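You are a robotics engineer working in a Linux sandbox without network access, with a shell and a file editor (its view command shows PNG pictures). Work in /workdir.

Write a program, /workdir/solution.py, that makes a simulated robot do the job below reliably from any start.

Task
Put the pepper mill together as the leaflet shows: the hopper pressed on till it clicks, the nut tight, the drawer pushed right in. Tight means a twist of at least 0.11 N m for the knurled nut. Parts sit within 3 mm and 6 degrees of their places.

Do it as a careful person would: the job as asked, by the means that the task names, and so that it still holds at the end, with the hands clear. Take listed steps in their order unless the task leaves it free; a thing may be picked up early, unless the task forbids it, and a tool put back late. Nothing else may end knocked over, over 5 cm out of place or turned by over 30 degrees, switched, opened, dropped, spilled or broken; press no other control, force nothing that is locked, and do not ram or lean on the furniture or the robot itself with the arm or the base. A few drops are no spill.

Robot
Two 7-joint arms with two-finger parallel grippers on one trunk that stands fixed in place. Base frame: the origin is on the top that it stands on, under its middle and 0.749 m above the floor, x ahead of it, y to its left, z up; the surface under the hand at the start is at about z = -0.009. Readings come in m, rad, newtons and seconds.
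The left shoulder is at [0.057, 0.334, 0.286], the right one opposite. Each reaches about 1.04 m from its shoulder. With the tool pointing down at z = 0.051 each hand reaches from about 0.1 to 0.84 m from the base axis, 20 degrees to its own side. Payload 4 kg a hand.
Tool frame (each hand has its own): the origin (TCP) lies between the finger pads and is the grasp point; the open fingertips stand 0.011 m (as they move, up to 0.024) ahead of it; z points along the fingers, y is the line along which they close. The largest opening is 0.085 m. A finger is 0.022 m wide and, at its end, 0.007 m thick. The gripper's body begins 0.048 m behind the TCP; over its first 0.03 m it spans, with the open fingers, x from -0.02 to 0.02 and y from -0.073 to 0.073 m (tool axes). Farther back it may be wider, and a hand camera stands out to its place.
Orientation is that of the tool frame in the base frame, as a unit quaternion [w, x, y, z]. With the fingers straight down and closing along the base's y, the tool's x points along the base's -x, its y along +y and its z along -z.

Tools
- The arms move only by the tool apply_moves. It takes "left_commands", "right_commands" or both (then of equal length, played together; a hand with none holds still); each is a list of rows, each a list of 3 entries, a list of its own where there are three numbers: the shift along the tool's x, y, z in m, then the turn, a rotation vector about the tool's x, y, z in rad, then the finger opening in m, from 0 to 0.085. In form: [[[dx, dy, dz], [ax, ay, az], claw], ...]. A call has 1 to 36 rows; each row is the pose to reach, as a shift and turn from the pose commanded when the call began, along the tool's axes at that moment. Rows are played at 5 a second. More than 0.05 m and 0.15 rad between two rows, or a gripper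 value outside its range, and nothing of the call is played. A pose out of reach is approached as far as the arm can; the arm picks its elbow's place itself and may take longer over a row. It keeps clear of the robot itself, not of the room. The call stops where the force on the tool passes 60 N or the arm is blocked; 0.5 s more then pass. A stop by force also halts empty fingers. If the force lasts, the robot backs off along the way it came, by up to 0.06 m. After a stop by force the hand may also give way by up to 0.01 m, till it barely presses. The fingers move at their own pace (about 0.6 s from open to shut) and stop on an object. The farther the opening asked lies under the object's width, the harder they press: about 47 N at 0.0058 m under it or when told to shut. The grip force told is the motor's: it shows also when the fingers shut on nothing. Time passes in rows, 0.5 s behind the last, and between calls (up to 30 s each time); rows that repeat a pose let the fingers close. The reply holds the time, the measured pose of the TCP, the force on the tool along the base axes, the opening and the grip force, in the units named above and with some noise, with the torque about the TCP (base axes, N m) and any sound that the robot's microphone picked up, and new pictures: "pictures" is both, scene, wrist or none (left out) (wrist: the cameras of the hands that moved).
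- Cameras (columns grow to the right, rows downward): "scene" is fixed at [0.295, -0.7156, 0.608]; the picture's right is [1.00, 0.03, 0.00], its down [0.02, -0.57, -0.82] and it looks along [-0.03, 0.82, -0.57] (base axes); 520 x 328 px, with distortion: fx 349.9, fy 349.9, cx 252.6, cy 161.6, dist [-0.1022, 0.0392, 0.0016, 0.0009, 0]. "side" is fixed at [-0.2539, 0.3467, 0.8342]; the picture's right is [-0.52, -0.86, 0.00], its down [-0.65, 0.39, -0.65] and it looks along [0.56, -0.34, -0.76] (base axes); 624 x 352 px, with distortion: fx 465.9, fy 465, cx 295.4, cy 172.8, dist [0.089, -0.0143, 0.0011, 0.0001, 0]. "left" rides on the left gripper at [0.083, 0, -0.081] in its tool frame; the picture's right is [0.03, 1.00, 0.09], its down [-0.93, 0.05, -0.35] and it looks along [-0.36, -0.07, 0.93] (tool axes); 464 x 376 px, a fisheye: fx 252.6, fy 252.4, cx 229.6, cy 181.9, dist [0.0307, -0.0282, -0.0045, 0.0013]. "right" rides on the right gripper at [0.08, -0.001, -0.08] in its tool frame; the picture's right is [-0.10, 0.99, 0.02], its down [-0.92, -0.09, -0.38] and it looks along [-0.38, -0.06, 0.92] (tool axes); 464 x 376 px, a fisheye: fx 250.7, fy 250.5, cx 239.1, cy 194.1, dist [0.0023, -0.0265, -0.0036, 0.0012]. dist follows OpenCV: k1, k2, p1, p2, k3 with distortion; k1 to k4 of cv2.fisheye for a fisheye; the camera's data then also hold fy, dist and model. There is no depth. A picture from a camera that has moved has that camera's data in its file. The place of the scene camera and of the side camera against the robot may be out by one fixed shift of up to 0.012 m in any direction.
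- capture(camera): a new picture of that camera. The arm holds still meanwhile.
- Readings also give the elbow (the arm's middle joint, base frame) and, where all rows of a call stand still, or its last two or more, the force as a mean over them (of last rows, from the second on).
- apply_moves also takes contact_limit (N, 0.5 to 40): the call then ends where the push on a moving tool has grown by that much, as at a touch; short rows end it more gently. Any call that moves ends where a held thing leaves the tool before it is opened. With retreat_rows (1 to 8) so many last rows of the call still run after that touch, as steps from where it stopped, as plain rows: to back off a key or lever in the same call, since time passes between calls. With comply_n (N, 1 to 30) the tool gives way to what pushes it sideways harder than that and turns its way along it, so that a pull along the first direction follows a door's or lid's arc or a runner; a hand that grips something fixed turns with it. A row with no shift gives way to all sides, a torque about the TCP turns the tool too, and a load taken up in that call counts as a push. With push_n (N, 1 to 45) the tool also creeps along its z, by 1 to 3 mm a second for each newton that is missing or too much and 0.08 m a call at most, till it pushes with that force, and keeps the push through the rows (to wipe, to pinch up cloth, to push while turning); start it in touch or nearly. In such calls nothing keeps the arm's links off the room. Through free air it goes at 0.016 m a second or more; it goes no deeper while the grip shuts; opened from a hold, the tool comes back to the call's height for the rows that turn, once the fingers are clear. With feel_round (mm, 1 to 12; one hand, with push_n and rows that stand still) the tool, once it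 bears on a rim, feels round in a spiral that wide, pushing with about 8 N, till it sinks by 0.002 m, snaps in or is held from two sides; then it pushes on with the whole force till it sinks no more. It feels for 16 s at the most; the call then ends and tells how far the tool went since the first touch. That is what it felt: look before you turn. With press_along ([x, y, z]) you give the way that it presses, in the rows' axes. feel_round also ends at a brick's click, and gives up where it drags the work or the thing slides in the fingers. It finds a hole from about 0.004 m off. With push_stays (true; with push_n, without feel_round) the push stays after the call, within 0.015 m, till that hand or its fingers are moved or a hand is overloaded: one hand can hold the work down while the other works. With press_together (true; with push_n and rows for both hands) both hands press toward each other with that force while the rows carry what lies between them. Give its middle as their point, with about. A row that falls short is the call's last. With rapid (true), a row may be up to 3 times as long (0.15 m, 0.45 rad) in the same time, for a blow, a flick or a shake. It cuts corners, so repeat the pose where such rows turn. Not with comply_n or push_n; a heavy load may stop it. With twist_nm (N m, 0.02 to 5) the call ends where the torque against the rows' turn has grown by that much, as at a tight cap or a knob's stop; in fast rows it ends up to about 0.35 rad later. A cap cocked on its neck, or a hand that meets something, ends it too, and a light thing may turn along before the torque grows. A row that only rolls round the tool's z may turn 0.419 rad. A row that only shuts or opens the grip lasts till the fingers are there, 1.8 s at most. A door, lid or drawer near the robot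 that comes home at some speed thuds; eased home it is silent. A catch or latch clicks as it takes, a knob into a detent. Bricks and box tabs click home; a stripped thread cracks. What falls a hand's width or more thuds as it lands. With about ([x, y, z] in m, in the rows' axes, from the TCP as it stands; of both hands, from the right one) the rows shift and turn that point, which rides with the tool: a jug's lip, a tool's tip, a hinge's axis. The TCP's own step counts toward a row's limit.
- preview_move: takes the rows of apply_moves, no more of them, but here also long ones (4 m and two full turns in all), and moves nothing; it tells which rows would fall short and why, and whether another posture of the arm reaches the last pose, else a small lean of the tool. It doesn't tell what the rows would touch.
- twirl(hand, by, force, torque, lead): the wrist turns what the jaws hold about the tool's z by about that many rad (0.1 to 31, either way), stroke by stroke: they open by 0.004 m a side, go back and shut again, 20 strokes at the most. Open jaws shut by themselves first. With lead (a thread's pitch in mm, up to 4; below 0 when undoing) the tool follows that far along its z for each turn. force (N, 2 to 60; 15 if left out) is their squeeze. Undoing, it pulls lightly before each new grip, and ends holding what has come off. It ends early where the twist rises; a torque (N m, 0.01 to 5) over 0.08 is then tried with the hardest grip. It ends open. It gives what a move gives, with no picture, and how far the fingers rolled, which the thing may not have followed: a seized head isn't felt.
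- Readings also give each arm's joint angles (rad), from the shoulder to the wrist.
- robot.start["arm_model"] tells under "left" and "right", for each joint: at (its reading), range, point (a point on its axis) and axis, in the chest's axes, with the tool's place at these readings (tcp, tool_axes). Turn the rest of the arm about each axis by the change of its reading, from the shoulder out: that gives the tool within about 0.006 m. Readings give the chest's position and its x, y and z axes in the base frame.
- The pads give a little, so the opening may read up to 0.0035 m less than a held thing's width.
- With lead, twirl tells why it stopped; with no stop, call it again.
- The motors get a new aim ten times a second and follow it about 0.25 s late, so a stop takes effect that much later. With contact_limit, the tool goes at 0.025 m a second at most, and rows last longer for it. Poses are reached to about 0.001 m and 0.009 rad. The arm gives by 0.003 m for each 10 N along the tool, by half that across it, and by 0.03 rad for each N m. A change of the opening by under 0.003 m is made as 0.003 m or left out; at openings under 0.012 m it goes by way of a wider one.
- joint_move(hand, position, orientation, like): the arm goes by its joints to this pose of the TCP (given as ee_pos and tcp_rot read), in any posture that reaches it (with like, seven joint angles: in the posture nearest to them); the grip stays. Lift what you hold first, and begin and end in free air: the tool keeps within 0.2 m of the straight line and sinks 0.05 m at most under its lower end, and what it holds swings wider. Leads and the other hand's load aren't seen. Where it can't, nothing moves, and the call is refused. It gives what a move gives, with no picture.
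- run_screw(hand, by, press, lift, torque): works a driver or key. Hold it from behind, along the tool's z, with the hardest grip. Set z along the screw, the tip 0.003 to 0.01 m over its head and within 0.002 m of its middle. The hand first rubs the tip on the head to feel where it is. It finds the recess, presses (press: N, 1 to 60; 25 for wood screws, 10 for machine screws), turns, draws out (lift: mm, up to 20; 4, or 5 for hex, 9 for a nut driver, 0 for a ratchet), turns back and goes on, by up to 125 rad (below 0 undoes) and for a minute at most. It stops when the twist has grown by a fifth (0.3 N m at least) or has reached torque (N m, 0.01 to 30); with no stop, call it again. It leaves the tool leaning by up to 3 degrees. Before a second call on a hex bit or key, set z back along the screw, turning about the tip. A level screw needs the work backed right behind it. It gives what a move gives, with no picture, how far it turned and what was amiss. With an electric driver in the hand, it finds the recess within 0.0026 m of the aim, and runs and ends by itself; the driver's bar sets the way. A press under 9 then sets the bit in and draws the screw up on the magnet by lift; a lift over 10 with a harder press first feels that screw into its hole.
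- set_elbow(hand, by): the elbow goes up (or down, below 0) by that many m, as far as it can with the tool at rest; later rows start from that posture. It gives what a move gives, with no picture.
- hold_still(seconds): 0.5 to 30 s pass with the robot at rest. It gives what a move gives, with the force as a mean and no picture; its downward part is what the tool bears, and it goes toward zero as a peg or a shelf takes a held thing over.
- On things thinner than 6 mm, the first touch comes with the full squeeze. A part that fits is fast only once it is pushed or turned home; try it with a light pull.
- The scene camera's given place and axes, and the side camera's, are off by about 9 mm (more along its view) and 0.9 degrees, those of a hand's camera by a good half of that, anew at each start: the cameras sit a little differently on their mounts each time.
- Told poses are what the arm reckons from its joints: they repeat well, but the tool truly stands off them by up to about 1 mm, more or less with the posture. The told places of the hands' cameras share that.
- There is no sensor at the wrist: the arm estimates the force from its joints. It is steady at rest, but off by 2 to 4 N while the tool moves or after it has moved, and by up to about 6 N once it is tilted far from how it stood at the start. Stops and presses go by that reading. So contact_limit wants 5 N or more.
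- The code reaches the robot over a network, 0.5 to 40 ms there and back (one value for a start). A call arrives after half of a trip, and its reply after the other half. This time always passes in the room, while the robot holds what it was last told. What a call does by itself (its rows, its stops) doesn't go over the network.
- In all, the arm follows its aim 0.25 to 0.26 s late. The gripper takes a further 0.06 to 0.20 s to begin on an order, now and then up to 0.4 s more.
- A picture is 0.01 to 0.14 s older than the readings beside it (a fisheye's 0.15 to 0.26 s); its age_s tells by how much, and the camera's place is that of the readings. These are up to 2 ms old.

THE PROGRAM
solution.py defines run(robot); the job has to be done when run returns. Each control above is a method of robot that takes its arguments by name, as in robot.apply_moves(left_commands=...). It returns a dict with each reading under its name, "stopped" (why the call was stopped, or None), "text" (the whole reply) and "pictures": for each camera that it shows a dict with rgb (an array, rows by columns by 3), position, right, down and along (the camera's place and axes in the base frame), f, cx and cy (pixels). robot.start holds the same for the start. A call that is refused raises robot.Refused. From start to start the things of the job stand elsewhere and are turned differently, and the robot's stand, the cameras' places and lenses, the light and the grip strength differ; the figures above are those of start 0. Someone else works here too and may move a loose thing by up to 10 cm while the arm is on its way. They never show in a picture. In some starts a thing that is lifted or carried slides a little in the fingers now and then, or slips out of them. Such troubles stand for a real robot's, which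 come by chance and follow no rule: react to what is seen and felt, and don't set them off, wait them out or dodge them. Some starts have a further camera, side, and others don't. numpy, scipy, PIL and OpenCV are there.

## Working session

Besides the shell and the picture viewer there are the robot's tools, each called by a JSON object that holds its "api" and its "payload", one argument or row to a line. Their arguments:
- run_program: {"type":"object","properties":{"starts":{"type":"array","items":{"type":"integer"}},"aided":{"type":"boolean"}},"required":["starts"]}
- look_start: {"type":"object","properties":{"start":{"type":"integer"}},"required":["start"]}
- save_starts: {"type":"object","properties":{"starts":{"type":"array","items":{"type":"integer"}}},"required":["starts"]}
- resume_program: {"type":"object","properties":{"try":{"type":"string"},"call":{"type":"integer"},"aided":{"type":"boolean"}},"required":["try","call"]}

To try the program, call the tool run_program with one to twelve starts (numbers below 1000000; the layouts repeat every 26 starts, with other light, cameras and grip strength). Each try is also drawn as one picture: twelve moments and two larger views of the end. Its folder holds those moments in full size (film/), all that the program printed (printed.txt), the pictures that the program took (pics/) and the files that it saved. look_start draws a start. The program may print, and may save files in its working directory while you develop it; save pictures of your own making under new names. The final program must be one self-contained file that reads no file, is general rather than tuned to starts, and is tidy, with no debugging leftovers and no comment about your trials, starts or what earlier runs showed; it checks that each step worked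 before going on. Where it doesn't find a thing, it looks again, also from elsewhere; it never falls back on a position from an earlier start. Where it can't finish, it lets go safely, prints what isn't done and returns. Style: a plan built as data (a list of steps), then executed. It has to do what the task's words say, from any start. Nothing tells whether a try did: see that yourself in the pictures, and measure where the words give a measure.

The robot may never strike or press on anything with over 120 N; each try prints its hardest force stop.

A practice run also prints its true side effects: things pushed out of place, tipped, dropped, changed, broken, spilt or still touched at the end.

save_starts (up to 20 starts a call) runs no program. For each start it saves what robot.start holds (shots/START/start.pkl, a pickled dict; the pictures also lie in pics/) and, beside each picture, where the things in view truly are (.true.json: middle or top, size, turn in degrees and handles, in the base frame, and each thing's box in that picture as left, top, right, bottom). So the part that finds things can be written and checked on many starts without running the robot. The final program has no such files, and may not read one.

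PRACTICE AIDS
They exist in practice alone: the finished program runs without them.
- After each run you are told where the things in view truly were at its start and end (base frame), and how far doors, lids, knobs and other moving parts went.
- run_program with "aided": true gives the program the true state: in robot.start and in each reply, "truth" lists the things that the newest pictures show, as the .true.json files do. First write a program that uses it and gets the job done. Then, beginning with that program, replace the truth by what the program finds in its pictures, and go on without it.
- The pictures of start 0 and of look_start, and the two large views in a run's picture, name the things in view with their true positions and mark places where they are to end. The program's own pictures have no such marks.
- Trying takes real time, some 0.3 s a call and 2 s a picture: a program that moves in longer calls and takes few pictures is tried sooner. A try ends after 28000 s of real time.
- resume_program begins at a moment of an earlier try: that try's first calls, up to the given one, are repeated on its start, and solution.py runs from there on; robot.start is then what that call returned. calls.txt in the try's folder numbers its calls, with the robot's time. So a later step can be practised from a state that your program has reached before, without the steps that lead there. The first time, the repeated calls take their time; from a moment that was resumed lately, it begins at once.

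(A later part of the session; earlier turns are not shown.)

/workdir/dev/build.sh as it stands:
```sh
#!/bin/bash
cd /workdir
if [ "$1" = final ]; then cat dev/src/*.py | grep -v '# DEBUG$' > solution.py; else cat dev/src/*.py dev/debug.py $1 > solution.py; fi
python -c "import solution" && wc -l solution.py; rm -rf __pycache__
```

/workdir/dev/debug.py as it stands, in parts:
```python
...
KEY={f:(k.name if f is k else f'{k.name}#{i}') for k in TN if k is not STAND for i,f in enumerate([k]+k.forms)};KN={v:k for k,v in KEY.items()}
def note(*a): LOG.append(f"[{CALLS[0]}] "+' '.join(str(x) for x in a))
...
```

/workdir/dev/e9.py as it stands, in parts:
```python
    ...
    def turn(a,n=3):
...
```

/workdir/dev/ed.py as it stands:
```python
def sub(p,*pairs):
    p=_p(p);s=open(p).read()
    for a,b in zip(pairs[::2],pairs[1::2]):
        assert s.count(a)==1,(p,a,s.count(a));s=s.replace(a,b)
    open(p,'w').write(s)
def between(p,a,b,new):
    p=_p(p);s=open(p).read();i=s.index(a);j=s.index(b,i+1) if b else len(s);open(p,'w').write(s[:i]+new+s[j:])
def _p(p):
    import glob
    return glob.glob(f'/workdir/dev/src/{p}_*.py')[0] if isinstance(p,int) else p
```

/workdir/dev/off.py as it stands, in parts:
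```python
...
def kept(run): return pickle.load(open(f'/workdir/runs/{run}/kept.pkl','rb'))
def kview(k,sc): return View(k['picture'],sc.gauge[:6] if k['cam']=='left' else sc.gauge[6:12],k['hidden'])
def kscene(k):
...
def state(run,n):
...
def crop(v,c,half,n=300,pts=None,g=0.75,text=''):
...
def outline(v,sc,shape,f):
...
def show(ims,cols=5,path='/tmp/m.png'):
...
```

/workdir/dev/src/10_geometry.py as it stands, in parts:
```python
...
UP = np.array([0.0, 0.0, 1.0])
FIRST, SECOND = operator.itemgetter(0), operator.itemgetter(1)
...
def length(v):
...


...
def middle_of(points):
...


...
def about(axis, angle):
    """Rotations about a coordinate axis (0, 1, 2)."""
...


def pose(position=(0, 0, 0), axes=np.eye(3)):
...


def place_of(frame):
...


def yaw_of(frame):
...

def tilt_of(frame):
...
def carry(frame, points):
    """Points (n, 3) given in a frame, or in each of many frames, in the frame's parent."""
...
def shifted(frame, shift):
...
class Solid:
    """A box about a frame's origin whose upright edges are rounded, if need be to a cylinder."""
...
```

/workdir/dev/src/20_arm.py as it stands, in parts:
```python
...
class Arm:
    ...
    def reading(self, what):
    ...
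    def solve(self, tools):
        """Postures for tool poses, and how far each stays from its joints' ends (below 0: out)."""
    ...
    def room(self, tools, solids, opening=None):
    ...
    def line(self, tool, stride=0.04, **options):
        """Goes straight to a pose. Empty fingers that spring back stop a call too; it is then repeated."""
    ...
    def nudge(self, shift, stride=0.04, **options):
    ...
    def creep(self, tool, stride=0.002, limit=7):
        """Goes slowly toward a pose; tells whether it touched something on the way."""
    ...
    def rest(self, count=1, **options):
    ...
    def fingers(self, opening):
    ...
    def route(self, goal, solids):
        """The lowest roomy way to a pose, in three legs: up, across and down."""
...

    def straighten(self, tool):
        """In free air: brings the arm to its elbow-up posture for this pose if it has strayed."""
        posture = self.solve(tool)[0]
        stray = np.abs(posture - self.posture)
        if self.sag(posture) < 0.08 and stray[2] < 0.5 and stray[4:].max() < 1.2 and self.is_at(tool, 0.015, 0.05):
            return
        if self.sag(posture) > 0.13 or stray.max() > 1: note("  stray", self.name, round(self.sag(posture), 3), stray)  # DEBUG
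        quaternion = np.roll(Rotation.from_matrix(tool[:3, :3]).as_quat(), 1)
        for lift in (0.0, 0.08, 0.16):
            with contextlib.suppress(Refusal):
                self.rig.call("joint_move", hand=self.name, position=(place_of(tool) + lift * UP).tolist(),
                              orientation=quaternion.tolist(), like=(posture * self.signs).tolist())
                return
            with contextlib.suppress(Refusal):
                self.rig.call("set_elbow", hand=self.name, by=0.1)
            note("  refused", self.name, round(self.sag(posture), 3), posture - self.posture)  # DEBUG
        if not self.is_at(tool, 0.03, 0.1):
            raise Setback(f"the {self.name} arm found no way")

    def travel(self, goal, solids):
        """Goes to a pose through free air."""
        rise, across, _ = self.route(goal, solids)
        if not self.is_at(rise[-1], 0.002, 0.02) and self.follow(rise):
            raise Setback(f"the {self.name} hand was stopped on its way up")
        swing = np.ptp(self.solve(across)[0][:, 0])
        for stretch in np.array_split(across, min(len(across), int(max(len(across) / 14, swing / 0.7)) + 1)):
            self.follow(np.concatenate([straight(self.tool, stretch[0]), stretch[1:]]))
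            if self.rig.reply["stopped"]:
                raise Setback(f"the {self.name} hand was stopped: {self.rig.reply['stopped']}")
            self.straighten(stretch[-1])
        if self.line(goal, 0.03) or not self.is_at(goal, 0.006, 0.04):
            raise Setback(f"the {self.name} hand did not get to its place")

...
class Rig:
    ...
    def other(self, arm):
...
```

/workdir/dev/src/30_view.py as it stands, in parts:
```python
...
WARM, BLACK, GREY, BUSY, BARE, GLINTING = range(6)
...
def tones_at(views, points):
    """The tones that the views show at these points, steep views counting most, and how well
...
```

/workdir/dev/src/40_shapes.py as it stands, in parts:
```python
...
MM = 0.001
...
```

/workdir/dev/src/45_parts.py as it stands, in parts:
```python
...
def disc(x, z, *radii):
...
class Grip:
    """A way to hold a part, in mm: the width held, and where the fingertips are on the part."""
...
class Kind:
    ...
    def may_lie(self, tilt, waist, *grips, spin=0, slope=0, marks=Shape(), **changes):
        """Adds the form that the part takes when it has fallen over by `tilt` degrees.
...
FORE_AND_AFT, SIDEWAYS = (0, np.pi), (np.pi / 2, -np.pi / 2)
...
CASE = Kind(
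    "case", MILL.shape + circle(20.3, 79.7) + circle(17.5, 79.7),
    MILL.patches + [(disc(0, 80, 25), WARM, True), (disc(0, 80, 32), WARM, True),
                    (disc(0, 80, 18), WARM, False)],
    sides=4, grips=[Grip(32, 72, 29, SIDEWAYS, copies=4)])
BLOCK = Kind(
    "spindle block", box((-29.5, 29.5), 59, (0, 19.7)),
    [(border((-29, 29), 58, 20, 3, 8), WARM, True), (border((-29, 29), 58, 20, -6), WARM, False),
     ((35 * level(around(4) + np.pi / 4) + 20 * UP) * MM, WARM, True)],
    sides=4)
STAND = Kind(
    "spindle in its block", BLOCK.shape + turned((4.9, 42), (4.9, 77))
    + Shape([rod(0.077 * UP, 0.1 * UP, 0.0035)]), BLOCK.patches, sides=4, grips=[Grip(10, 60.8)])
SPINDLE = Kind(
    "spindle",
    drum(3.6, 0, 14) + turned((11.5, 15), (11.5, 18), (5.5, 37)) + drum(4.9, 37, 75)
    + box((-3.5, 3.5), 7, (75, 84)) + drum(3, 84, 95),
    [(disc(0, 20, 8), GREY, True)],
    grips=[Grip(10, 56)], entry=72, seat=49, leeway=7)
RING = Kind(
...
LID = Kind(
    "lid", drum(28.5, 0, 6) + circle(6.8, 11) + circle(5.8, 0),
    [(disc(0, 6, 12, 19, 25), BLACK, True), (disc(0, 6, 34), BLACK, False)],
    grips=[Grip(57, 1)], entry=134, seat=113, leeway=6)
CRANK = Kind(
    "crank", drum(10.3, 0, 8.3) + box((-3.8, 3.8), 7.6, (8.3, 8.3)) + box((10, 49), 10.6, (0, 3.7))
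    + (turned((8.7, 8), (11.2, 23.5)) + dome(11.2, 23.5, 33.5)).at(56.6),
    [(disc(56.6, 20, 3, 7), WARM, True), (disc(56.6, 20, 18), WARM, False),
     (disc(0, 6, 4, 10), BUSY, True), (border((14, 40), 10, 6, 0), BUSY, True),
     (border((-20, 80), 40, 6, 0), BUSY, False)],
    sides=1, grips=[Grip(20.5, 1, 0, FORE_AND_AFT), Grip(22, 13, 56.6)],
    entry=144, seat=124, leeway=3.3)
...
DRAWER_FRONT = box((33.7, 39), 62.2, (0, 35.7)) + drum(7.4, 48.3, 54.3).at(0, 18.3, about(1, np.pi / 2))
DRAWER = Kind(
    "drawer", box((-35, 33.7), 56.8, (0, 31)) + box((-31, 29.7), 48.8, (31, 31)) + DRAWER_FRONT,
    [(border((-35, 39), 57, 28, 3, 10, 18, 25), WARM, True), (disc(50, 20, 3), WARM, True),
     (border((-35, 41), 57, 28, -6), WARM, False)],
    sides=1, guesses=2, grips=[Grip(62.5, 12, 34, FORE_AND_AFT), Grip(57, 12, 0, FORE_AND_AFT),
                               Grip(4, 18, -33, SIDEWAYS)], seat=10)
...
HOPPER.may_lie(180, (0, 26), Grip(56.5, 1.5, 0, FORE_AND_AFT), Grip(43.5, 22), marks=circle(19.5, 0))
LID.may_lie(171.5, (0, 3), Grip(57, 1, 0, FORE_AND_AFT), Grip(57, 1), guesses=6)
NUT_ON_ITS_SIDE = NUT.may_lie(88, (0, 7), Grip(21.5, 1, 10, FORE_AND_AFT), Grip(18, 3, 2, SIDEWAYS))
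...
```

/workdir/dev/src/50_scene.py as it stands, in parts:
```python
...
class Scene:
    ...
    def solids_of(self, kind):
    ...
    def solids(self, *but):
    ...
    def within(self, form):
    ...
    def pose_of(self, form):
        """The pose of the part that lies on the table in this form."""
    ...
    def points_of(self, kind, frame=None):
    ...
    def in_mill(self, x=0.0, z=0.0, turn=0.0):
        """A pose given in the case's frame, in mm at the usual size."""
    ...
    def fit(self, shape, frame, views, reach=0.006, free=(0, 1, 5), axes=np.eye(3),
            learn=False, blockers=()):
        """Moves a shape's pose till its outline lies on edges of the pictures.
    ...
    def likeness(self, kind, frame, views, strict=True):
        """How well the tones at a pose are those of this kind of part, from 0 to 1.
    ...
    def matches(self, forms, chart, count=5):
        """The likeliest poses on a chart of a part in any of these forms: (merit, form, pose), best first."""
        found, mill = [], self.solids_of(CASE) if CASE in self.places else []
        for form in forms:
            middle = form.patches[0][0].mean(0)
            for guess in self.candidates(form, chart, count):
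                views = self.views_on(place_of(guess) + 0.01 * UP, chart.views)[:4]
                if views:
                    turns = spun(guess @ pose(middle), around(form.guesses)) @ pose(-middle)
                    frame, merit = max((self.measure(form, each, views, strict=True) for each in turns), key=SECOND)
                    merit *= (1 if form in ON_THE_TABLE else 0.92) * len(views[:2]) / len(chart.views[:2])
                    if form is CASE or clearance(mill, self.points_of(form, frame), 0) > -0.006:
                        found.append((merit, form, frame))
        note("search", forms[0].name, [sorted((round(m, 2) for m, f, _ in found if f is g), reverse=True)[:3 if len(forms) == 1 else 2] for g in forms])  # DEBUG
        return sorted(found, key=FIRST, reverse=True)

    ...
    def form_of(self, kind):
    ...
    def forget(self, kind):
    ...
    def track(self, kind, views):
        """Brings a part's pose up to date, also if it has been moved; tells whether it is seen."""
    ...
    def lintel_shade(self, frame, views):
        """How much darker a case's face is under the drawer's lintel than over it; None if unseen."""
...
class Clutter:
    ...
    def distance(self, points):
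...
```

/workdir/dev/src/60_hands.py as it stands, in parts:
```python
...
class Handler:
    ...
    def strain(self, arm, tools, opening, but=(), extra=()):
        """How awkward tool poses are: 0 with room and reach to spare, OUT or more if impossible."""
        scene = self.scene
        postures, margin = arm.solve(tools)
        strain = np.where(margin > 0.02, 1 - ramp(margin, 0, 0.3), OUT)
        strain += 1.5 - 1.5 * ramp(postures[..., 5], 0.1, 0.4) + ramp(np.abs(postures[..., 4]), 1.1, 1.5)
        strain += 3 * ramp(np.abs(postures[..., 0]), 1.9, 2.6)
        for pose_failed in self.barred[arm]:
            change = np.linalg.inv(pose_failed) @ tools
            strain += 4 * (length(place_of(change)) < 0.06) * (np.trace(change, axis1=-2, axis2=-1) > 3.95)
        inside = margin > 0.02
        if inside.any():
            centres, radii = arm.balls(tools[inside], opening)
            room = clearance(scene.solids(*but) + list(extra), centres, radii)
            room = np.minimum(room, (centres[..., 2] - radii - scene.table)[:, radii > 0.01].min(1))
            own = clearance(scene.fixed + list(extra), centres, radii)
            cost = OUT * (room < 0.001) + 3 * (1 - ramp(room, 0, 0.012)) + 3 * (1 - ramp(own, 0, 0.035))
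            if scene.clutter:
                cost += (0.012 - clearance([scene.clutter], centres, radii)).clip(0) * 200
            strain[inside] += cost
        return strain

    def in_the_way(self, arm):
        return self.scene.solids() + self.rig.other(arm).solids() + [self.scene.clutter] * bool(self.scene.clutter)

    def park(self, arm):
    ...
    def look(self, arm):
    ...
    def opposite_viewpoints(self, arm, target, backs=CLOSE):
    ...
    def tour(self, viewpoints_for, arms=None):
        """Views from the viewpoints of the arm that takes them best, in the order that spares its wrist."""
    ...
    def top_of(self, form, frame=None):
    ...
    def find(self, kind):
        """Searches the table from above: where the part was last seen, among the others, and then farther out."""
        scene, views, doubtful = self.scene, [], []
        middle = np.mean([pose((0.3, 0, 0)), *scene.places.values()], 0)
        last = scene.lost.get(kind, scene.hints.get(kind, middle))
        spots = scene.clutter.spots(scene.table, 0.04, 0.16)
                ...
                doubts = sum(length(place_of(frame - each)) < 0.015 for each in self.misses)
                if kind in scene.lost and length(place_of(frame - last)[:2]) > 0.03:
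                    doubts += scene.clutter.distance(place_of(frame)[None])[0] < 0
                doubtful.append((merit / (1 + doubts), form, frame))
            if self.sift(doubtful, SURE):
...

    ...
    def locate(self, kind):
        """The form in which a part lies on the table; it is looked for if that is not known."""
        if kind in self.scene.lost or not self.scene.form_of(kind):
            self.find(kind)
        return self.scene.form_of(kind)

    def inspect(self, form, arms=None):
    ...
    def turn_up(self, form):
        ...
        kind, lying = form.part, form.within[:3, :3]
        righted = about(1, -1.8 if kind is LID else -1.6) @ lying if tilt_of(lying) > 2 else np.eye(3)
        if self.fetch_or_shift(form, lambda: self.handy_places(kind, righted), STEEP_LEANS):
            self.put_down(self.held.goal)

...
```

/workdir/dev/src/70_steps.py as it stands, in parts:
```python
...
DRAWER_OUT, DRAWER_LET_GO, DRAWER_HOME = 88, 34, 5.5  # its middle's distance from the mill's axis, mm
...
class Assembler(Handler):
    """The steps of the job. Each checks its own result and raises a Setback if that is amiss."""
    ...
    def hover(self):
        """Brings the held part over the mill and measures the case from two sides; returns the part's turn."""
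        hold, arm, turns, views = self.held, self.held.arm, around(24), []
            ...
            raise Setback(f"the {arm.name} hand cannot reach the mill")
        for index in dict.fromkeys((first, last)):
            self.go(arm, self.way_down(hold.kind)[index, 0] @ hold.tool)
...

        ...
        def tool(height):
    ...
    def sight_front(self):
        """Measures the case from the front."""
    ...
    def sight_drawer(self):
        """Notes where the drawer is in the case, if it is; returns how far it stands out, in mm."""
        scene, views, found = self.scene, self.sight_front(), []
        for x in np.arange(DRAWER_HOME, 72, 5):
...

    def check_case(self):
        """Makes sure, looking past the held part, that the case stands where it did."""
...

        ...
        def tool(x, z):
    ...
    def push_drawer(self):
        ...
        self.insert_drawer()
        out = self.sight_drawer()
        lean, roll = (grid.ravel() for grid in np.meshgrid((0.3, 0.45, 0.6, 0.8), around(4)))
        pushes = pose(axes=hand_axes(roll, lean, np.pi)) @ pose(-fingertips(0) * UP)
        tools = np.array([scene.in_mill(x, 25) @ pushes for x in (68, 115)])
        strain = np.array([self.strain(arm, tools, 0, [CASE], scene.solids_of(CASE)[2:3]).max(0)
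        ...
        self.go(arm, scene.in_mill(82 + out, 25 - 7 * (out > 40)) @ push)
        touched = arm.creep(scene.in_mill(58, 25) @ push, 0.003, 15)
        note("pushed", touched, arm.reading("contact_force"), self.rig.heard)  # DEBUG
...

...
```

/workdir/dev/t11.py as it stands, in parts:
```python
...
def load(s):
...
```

View /tmp/m.png

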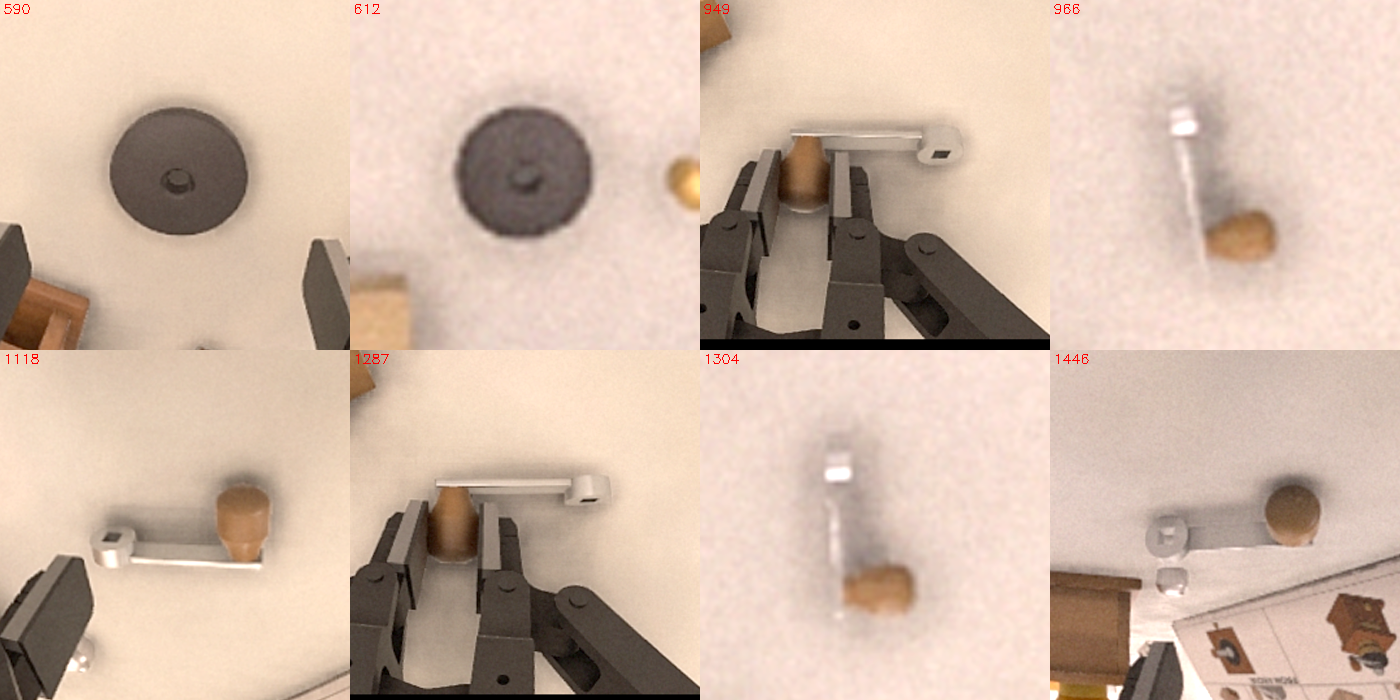

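```bash
cd /workdir && sed -n 947,966p runs/035_start15/calls.txt | tr '\n' ';'; cat > /tmp/e.py <<'E'
exec(open('/workdir/dev/ed.py').read())
sub(45,'grips=[Grip(57, 1)], entry=134','grips=[Grip(57, 0)], entry=134','Grip(20.5, 1, 0, FORE_AND_AFT), Grip(22, 13','Grip(20.5, 0.5, 0, FORE_AND_AFT), Grip(22, 13',
'''LID.may_lie(171.5''','''LID.may_lie(90, (0, 3), Grip(57, 18, 0, FORE_AND_AFT), Grip(7, 40, 0, SIDEWAYS), sides=2, guesses=2)
LID.may_lie(171.5''')
sub(60,'''        righted = about(1, -1.8 if kind is LID else -1.6) @ lying if tilt_of(lying) > 2 else np.eye(3)
''','''        righted = about(1, -1.6) @ lying if tilt_of(lying) > 2 else np.eye(3)
        if kind is LID:  # leaning fingers cannot lay it flat, so it is left to tip the rest of the way
            righted = about(1, 1.15)
''',
'''        if kind in self.scene.lost or not self.scene.form_of(kind):
            self.find(kind)
        return self.scene.form_of(kind)
''','''        scene = self.scene
        if kind is SPINDLE and kind in scene.lost and BLOCK in scene.places:
            views = self.tour(lambda arm: self.opposite_viewpoints(arm, self.top_of(STAND, scene.places[BLOCK])))
            if views and scene.track(BLOCK, views) and scene.likeness(SPINDLE, scene.places[BLOCK], views) > 0.5:
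                scene.forget(SPINDLE)
                scene.places[STAND] = scene.places.pop(BLOCK)
        if kind in scene.lost or not scene.form_of(kind):
            self.find(kind)
        return scene.form_of(kind)
''')
sub(45,'''    [(disc(0, 20, 8), GREY, True)],
''','''    [(disc(0, 24, 4, 7), BUSY, True), (disc(0, 24, 4, 7), WARM, False)],
''')
sub(50,'''        for form in forms:
            middle = form''','''        for form in forms:
            if form is STAND and BLOCK in self.places:
                continue
            middle = form''')
sub(70,'''        for index in dict.fromkeys((first, last)):''','''        for index in [last] if hold.kind is LID else dict.fromkeys((first, last)):''',
'''"""Brings the held part over the mill and measures the case from two sides; returns the part's turn."""''',
'''"""Brings the held part over the mill and returns its turn.

        The case is measured from two sides; one is enough for the lid, whose hole is wide.
        """''',
'''        out = self.sight_drawer()
''','''        out = self.sight_drawer()
        if out < 1.5:
            return
''','arm.creep(scene.in_mill(58, 25) @ push','arm.creep(scene.in_mill(61, 25) @ push')
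between(70,'        scene, views, found = self.scene, self.sight_front(), []','    def check_case','''        scene, views = self.scene, self.sight_front()
        lane = carry(scene.places[CASE], np.mgrid[49:104:5, -20:21:40, 0:1].T.reshape(-1, 3) * MM * scene.size)
        covered = np.cumprod(tones_at(views, lane)[0][:, WARM].reshape(2, -1).min(0) > 0.5).sum()
        if covered:
            frame = scene.in_mill(12.5 + 5 * covered, DRAWER.seat)
        else:
            frame = max((scene.fit(DRAWER_FRONT, scene.in_mill(DRAWER_HOME + x, DRAWER.seat), views, 0.004,
                                   blockers=scene.solids_of(CASE)[2:3]) for x in (0, 5, 10)), key=SECOND)[0]
        seat = np.linalg.inv(scene.places[CASE]) @ frame
        note("drawer", covered, place_of(seat) * 1000 / scene.size, scene.lintel_shade(scene.places[CASE], views))  # DEBUG
        if (0 < covered < 11 and DRAWER in scene.mounted) or (scene.lintel_shade(scene.places[CASE], views) or 0) < 0.2:
            pass
''')
E
sed -i '/^between(70/,$d' /tmp/e.py && python /tmp/e.py; grep -n "def tones_at" -A22 dev/src/30_view.py; grep -n "def carry" -A4 dev/src/10_geometry.py; grep -n "BUSY" dev/src/30_view.py
```

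```text
947 1568.3 s apply_moves;948 1570.0 s apply_moves;949 1570.0 s capture;950 1571.4 s apply_moves;951 1573.9 s apply_moves;952 1576.7 s apply_moves;953 1579.0 s apply_moves;954 1581.4 s joint_move;955 1582.2 s apply_moves;956 1583.9 s apply_moves;957 1586.2 s apply_moves;958 1587.3 s apply_moves;959 1588.8 s apply_moves;960 1589.7 s apply_moves;961 1592.8 s apply_moves;962 1595.8 s apply_moves;963 1596.5 s apply_moves;964 1600.2 s apply_moves;965 1600.9 s apply_moves;966 1601.0 s capture;132:def tones_at(views, points):
133-    """The tones that the views show at these points, steep views counting most, and how well
134-    each point is seen (about 1 for each view from straight above)."""
135-    total, seen = 0.0, 0.0
136-    for view in views:
137-        pixels = view.project(points)
138-        weight = sample(view.usable, pixels) * unit(view.place - points)[..., 2].clip(0) ** 6
139-        total, seen = total + weight[..., None] * sample(view.tones, pixels), seen + weight
140-    return total / (seen[..., None] + 1e-9), seen
141-
142-
143-def crossing(first, first_rays, second, second_rays):
144-    """Where rays of two views pass each other, and the angle by which they miss."""
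145-    base, normal = second.place - first.place, np.cross(first_rays, second_rays)
146-    square = (normal * normal).sum(-1) + 1e-12
147-    near = (np.cross(base, second_rays) * normal).sum(-1) / square
148-    far = (np.cross(base, first_rays) * normal).sum(-1) / square
149-    spread = np.hypot(length(np.cross(base, first_rays)), length(np.cross(base, second_rays)))
150-    miss = np.where(np.minimum(near, far) > 0.05, normal @ base / spread, 1.0)
151-    return first.place + near[..., None] * first_rays, miss
152-
153-
154-def match(first, second, tolerance):
91:def carry(frame, points):
92-    """Points (n, 3) given in a frame, or in each of many frames, in the frame's parent."""
93-    return np.asarray(points) @ np.swapaxes(frame[..., :3, :3], -1, -2) + frame[..., None, :3, 3]
94-
95-
6:WARM, BLACK, GREY, BUSY, BARE, GLINTING = range(6)
```

```bash
cd /workdir && cat > /tmp/e.py <<'E'
exec(open('/workdir/dev/ed.py').read())
between(70,'        scene, views, found = self.scene, self.sight_front(), []','            scene.forget(DRAWER)','''        scene, views = self.scene, self.sight_front()
        lane = carry(scene.places[CASE], np.mgrid[49:104:5, -20:21:40, 0:1].T[0] * MM * scene.size)
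        covered = 5 * np.cumprod(tones_at(views, lane)[0][..., WARM].min(0) > 0.5).sum()
        found = [scene.fit(DRAWER_FRONT, scene.in_mill(DRAWER_HOME + covered + x, DRAWER.seat), views, 0.004,
                           blockers=scene.solids_of(CASE)[2:3]) for x in (0, 4, 8, 12)]
        frame, support = max(found, key=SECOND)
        seat = np.linalg.inv(scene.places[CASE]) @ frame
        note("drawer", covered, [round(s, 2) for _, s in found], place_of(seat) * 1000 / scene.size, scene.lintel_shade(scene.places[CASE], views))  # DEBUG
        if covered:
            inside = DRAWER in scene.mounted or support > 0.2 and abs(seat[1, 3]) < 0.004
        else:
            inside = (scene.lintel_shade(scene.places[CASE], views) or 0) < 0.2 or support > 0.33
        if inside:
''')
E
python /tmp/e.py; cat > /tmp/x.py <<'E'
def _run(robot):
    S=pickle.load(open('/workdir/runs/035_start15/states.pkl','rb'));s=S[9]
    start=dict(s['readings']);start.update(robot.start)
    class R:
        def __getattr__(self,k): return start if k=='start' else getattr(robot,k)
    A=Assembler(R());A.scene.gauge[:]=s['gauge'];arm=A.rig.arms[1];arm.claw=0.0135
    def see(w):
        A.look(arm);t=TRUTH.get('crank',{});print(w,arm.tool[:3,3]*1000,arm.tool[:3,2],arm.reading('contact_force'),t.get('centre'),t.get('tilt'),t.get('foot_top_z'))
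    see('start');arm.creep(shifted(arm.tool,-0.013*UP),0.001,6);see('touch')
    arm.fingers(arm.width+0.016);see('open');arm.nudge(0.06*UP,0.015);see('up')
E
dev/build.sh /tmp/x.py
```

```text
2290 solution.py
```

{"api": "resume_program", "payload": {
  "try": "035_start15",
  "call": 956,
  "aided": true
}}

```text
start 15: the program ran to its end; ended at 1589 s after 7 calls; force stops 0; side effects: none; picture: runs/036_start15/film.png
truly, at the start (base frame, m): pepper mill case middle [0.312, 0.088, 0.036], turned 0.0 degrees; grinder spindle middle [0.114, -0.045, 0.048], turned -64.0 degrees; burr ring middle [0.325, 0.349, 0.006], turned 162.0 degrees; hopper lid middle [0.249, -0.045, 0.002], turned -153.0 degrees; crank middle [0.198, 0.091, 0.013], turned -95.0 degrees; pepper drawer middle [0.179, 0.235, 0.014], turned 85.0 degrees; brass hopper middle [0.227, 0.456, 0.013], turned 80.0 degrees; knurled nut middle [0.375, 0.161, 0.005], turned 137.0 degrees; pepper mill leaflet middle [0.553, 0.084, 0.122], turned -102.0 degrees; pillar candle middle [0.353, -0.212, 0.027], turned -145.0 degrees
truly, at the end (base frame, m): pepper mill case middle [0.312, 0.09, 0.036], turned 1.0 degrees; grinder spindle middle [0.312, 0.09, 0.091], turned -126.0 degrees; burr ring middle [0.312, 0.089, 0.075], turned -51.0 degrees; hopper lid middle [0.313, 0.09, 0.113], turned 25.0 degrees; crank middle [0.376, 0.275, 0.009], turned 39.0 degrees; pepper drawer middle [0.179, 0.241, 0.014], turned 90.0 degrees; brass hopper middle [0.312, 0.09, 0.091], turned -135.0 degrees; knurled nut middle [0.375, 0.161, 0.005], turned 137.0 degrees; pepper mill leaflet middle [0.553, 0.084, 0.122], turned -102.0 degrees; spindle block middle [0.114, -0.045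, 0.007], turned -87.0 degrees
start [403.1 279.4  36.5] [-0.2   0.44 -0.88] [-1.6  1.4  0.2] [0.381, 0.27, 0.022] 34 [-0.004, 0.048]
touch [403.9 279.7  35. ] [-0.2   0.44 -0.88] [-1.4  1.3  1.2] [0.381, 0.27, 0.02] 34 [-0.006, 0.047]
open [403.8 279.8  34.9] [-0.2   0.44 -0.88] [-1.6  1.7  0.4] [0.376, 0.275, 0.009] 75 [-0.008, 0.026]
up [403.9 279.5  94.8] [-0.2   0.44 -0.88] [-1.1  0.3 -0.9] [0.376, 0.275, 0.009] 75 [-0.008, 0.026]
```

```bash
cd /workdir && python - <<'E'
s=open('/tmp/x.py').read()
s=s[:s.index("    see('start')")]+'''    see('start');arm.nudge(0.03*UP,0.01);see('up');arm.rest(25);see('5s');arm.rest(25);see('10s')
    print(arm.width);arm.fingers(arm.width-0.0015);see('light');print(arm.width,arm.reading('gripper_force'));arm.rest(25);see('5s')
    arm.fingers(0.0135);arm.line(arm.tool@pose(axes=about(1,0.5)));see('turned');arm.line(arm.tool@pose(axes=about(1,-1)));see('turned')
'''
open('/tmp/x.py','w').write(s)
E
dev/build.sh /tmp/x.py
```

```text
2291 solution.py
```

{"api": "resume_program", "payload": {
  "try": "035_start15",
  "call": 956,
  "aided": true
}}

```text
start 15: the program ran to its end; ended at 1608 s after 16 calls; force stops 0; side effects: none; picture: runs/037_start15/film.png
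truly, at the start (base frame, m): pepper mill case middle [0.312, 0.088, 0.036], turned 0.0 degrees; grinder spindle middle [0.114, -0.045, 0.048], turned -64.0 degrees; burr ring middle [0.325, 0.349, 0.006], turned 162.0 degrees; hopper lid middle [0.249, -0.045, 0.002], turned -153.0 degrees; crank middle [0.198, 0.091, 0.013], turned -95.0 degrees; pepper drawer middle [0.179, 0.235, 0.014], turned 85.0 degrees; brass hopper middle [0.227, 0.456, 0.013], turned 80.0 degrees; knurled nut middle [0.375, 0.161, 0.005], turned 137.0 degrees; pepper mill leaflet middle [0.553, 0.084, 0.122], turned -102.0 degrees; pillar candle middle [0.353, -0.212, 0.027], turned -145.0 degrees
truly, at the end (base frame, m): pepper mill case middle [0.312, 0.09, 0.036], turned 1.0 degrees; hopper lid middle [0.313, 0.09, 0.113], turned 25.0 degrees; crank middle [0.383, 0.258, 0.013], turned 40.0 degrees; pepper drawer middle [0.179, 0.241, 0.014], turned 90.0 degrees; brass hopper middle [0.312, 0.09, 0.091], turned -135.0 degrees; knurled nut middle [0.375, 0.161, 0.005], turned 137.0 degrees; pepper mill leaflet middle [0.553, 0.084, 0.122], turned -102.0 degrees; spindle block middle [0.114, -0.045, 0.007], turned -87.0 degrees
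start [403.1 279.4  36.5] [-0.2   0.44 -0.88] [-1.6  1.4  0.2] [0.381, 0.27, 0.022] 34 [-0.004, 0.048]
up [403.1 279.1  67.3] [-0.2   0.44 -0.88] [-1.1  0.9 -1.6] [0.38, 0.27, 0.052] 34 [0.026, 0.079]
5s [403.2 279.1  67. ] [-0.2   0.44 -0.88] [-1.1  0.9 -1.5] [0.38, 0.27, 0.052] 34 [0.026, 0.078]
10s [403.2 279.1  67. ] [-0.2   0.44 -0.88] [-1.   0.9 -1.5] [0.38, 0.27, 0.052] 34 [0.026, 0.078]
0.0209
light [403.1 279.2  67.1] [-0.19  0.44 -0.88] [-1.   0.4 -0.8] [0.383, 0.258, 0.013] 0 [-0.003, 0.029]
0.0192 0.0
5s [403.1 279.2  67. ] [-0.19  0.44 -0.88] [-0.9  0.5 -0.9] [0.383, 0.258, 0.013] 0 [-0.003, 0.029]
turned [403.5 279.7  67.5] [ 0.02  0.01 -1.  ] [-2.8  0.1  0.8] [0.383, 0.258, 0.013] 0 [-0.003, 0.029]
turned [403.2 279.2  67. ] [-0.37  0.76 -0.54] [-0.1  0.1  0.3] [0.383, 0.258, 0.013] 0 [-0.003, 0.029]
```

```bash
cd /workdir && cat > /tmp/c.py <<'E'
exec(open('/workdir/dev/off.py').read())
K=kept('035_start15');k=next(k for k in K if k['call']>=949);q=kept('037_start15')[0]
A,sc=kscene(k);form=sc.form_of(CRANK);src=sc.pose_of(form);T=np.linalg.inv(src)@k['tool']
f=q['tool']@np.linalg.inv(T);print(KEY[form],f.round(3),np.degrees(yaw_of(f)),carry(f,[middle_of(CRANK.shape.points)*sc.size]))
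ims=[]
for kk,ff in ((k,src),(q,f)):
    v=kview(kk,sc);ims.append(crop(v,carry(kk['tool'],[(0,0.015,0.02)])[0],0.07,500,[(outline(v,sc,CRANK.shape,ff),(0,255,0))]))
show(ims,2)
E
python /tmp/c.py
```

```text
crank#3 [[ 0.86 -0.51 -0.    0.35]
 [ 0.51  0.86  0.    0.26]
 [ 0.   -0.    1.    0.  ]
 [ 0.    0.    0.    1.  ]] 30.32503835812339 [[0.38 0.27 0.02]]
```

View /tmp/m.png

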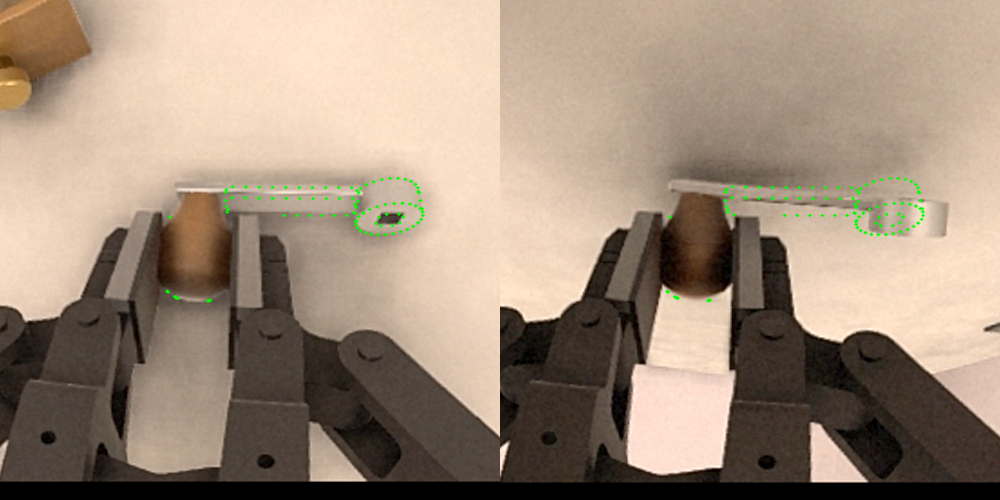

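```bash
cd /workdir && python - <<'E'
s=open('/tmp/x.py').read()
s=s[:s.index("    see('start')")]+'''    see('start');arm.nudge(0.03*UP,0.01);see('up');arm.nudge(0.03*UP,0.01);see('up');arm.rest(15);see('3s')
    way=-np.sign(arm.tool[2,0])
    for i in range(4):
        arm.line(arm.tool@pose(axes=about(1,way*0.33)));see('turned')
'''
open('/tmp/x.py','w').write(s)
E
dev/build.sh /tmp/x.py
```

```text
2292 solution.py
```

{"api": "resume_program", "payload": {
  "try": "035_start15",
  "call": 949,
  "aided": true
}}

```text
start 15: the program ran to its end; ended at 1581 s after 15 calls; force stops 0; side effects: mill crank is still touched; picture: runs/038_start15/film.png
truly, at the start (base frame, m): pepper mill case middle [0.312, 0.088, 0.036], turned 0.0 degrees; grinder spindle middle [0.114, -0.045, 0.048], turned -64.0 degrees; burr ring middle [0.325, 0.349, 0.006], turned 162.0 degrees; hopper lid middle [0.249, -0.045, 0.002], turned -153.0 degrees; crank middle [0.198, 0.091, 0.013], turned -95.0 degrees; pepper drawer middle [0.179, 0.235, 0.014], turned 85.0 degrees; brass hopper middle [0.227, 0.456, 0.013], turned 80.0 degrees; knurled nut middle [0.375, 0.161, 0.005], turned 137.0 degrees; pepper mill leaflet middle [0.553, 0.084, 0.122], turned -102.0 degrees; pillar candle middle [0.353, -0.212, 0.027], turned -145.0 degrees
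truly, at the end (base frame, m): pepper mill case middle [0.312, 0.09, 0.036], turned 1.0 degrees; grinder spindle middle [0.312, 0.09, 0.091], turned -126.0 degrees; burr ring middle [0.312, 0.089, 0.075], turned -51.0 degrees; hopper lid middle [0.313, 0.09, 0.113], turned 25.0 degrees; crank middle [0.323, 0.288, 0.062], turned -116.0 degrees; pepper drawer middle [0.179, 0.241, 0.014], turned 90.0 degrees; brass hopper middle [0.312, 0.09, 0.091], turned -135.0 degrees; knurled nut middle [0.375, 0.161, 0.005], turned 137.0 degrees; pepper mill leaflet middle [0.553, 0.084, 0.122], turned -102.0 degrees; spindle block middle [0.114, -0.045, 0.007], turned -87.0 degrees
start [301.7 268.4  22.1] [-0.63  0.35 -0.69] [0.4 1.8 0.8] [0.302, 0.3, 0.009] 75 [-0.008, 0.026]
up [301.9 267.9  51.9] [-0.63  0.35 -0.69] [-0.6  1.1  0. ] [0.302, 0.3, 0.039] 75 [0.022, 0.055]
up [301.9 268.1  82.2] [-0.63  0.35 -0.69] [-0.4  1.9  0.6] [0.302, 0.3, 0.069] 75 [0.052, 0.086]
3s [301.9 268.1  81.9] [-0.63  0.35 -0.69] [-0.3  1.9  0.5] [0.302, 0.3, 0.069] 75 [0.052, 0.085]
turned [301.7 268.2  81.7] [-0.4   0.22 -0.89] [-0.1  1.2  0.5] [0.306, 0.298, 0.064] 56 [0.044, 0.083]
turned [301.6 269.2  81.8] [-0.13  0.07 -0.99] [-1.1  0.1  1. ] [0.312, 0.295, 0.061] 38 [0.04, 0.082]
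turned [302.1 268.2  82.1] [ 0.16 -0.09 -0.98] [-1.1  0.5 -0.3] [0.318, 0.291, 0.06] 18 [0.04, 0.081]
turned [301.4 269.2  82.7] [ 0.43 -0.25 -0.87] [-3.   1.4 -1.1] [0.323, 0.288, 0.062] 1 [0.045, 0.079]
```

```bash
cd /workdir && cat > /tmp/c.py <<'E'
exec(open('/workdir/dev/off.py').read())
K=kept('035_start15');k=next(k for k in K if k['call']>=949);q=kept('037_start15')[0]
A,sc=state('035_start15',9);_,s2=kscene(k);form=s2.form_of(CRANK);src=s2.pose_of(form);T=np.linalg.inv(src)@k['tool']
sc.forget(CRANK);arm=A.rig.arms[1];P=sc.points_of(CRANK,np.linalg.inv(T));arm.load=np.c_[P,np.full(len(P),0.001)]
t0=shifted(k['tool'],0.03*UP)
A.rig.readings['right_ee_pos']=t0[:3,3];A.rig.readings['right_tcp_rot']=np.roll(Rotation.from_matrix(t0[:3,:3]).as_quat(),1);A.rig.readings['right_width']=0.021
legs=arm.route(shifted(q['tool'],0.025*UP),A.in_the_way(arm))
for l in legs: print((carry(l,P)[...,2].min(1)-sc.table)*1000)
E
python /tmp/c.py; grep -c joint_move runs/034_*/calls.txt; sed -n 100,152p dev/src/10_geometry.py
```

```text
[30.24]
[ 24.47  18.81  13.49   8.52   3.86  -0.31  -3.97  -7.21  -9.9  -12.   -13.56 -14.62 -15.12 -15.07 -14.5  -13.5  -12.03 -10.13  -7.83  -5.17  -2.21   1.03   4.54   8.27
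  12.2   16.29  20.53  24.88  29.31]
[29.31]
runs/034_start15/calls.txt:24
runs/034_start24/calls.txt:39
runs/034_start30/calls.txt:35
runs/034_start31/calls.txt:38
runs/034_start32/calls.txt:22
runs/034_start4/calls.txt:40
runs/034_start5/calls.txt:35
runs/034_start6/calls.txt:52
def spun(frame, angle):
    """The frame turned about its own z axis."""
    return frame @ pose(axes=about(2, angle))


def step_between(start, end):
    """Shift and rotation vector that lead from one pose to another, in the first one's axes."""
    change = np.linalg.inv(start) @ end
    return place_of(change), Rotation.from_matrix(change[..., :3, :3]).as_rotvec()


def straight(start, end, stride=0.04):
    """Poses along the straight way from start (left out) to end."""
    shift, turn = step_between(start, end)
    count = int(max(1, np.ceil(length(shift) / stride), np.ceil(length(turn) / 0.13)))
    share = np.arange(1, count + 1)[:, None] / count
    return start @ pose(share * shift, rotation(share * turn))


@dataclass
class Solid:
    """A box about a frame's origin whose upright edges are rounded, if need be to a cylinder."""
    frame: np.ndarray
    half: tuple
    rounding: float = 0.0

    def moved(self, frame, scale=1.0):
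        return Solid(frame @ pose(place_of(self.frame) * scale, self.frame[:3, :3]),
                     np.multiply(self.half, scale), self.rounding * scale)

    def distance(self, points):
        local = np.abs((points - place_of(self.frame)) @ self.frame[:3, :3]) - self.half
        x, y, z = local[..., 0] + self.rounding, local[..., 1] + self.rounding, local[..., 2]
        side = np.hypot(x.clip(0), y.clip(0)) + np.maximum(x, y).clip(None, 0) - self.rounding
        return np.hypot(side.clip(0), z.clip(0)) + np.maximum(side, z).clip(None, 0)


def rod(start, end, radius):
    start, end = np.asarray(start, float), np.asarray(end, float)
    axes = Rotation.align_vectors([end - start], [UP])[0].as_matrix()
    return Solid(pose((start + end) / 2, axes), (radius, radius, length(end - start) / 2), radius)


def clearance(solids, centres, radii):
    """The least gap between balls (..., n, 3) and any of the solids, up to 0.05 m."""
    points = centres.reshape(-1, 3)
    gaps, squares = np.ones(len(points)), (points * points).sum(1)
    for solid in solids:
        middle, reach = place_of(solid.frame), length(solid.half) + np.max(radii) + 0.05
        near = np.nonzero(squares - points @ (2 * middle) < reach ** 2 - middle @ middle)[0]
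        if len(near):
            gaps[near] = np.minimum(gaps[near], solid.distance(points[near]))
    return (gaps.reshape(centres.shape[:-1]) - radii).min(-1).clip(None, 0.05)
```

```bash
cd /workdir && cat > /tmp/e.py <<'E'
exec(open('/workdir/dev/ed.py').read())
sub(60,'''        return self.scene.solids() + self.rig.other(arm).solids() + [self.scene.clutter] * bool(self.scene.clutter)
''','''        scene = self.scene
        table = Solid(pose((scene.table - 0.1) * UP), (2, 2, 0.1))
        return [table] + scene.solids() + self.rig.other(arm).solids() + [scene.clutter] * bool(scene.clutter)
''')
sub(20,'''    def straighten(self, tool):''','''    def straighten(self, tool, solids):''',
'''        quaternion = np.roll(Rotation.from_matrix(tool[:3, :3]).as_quat(), 1)
''','''        raised = shifted(tool, np.outer(np.arange(0, 0.1, 0.02), UP))
        roomy = (self.room(raised, solids) > 0.04) & (self.solve(raised)[1] > 0)
        if roomy.argmax():
            tool = raised[roomy.argmax()]
            self.line(tool)
        quaternion = np.roll(Rotation.from_matrix(tool[:3, :3]).as_quat(), 1)
''','self.straighten(stretch[-1])','self.straighten(stretch[-1], solids)')
sub(60,'''                if kind in scene.lost and length(place_of(frame - last)[:2]) > 0.03:
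                    doubts += scene.clutter.distance(place_of(frame)[None])[0] < 0
''','''                if kind in scene.lost:
                    away = length(place_of(frame @ scene.within(form) - last)[:2])
                    doubts += (away > 0.03 and scene.clutter.distance(place_of(frame)[None])[0] < 0) - 0.4 * (away < 0.06)
''')
E
python /tmp/e.py; dev/build.sh dev/x_drop.py
```

```text
2303 solution.py
```

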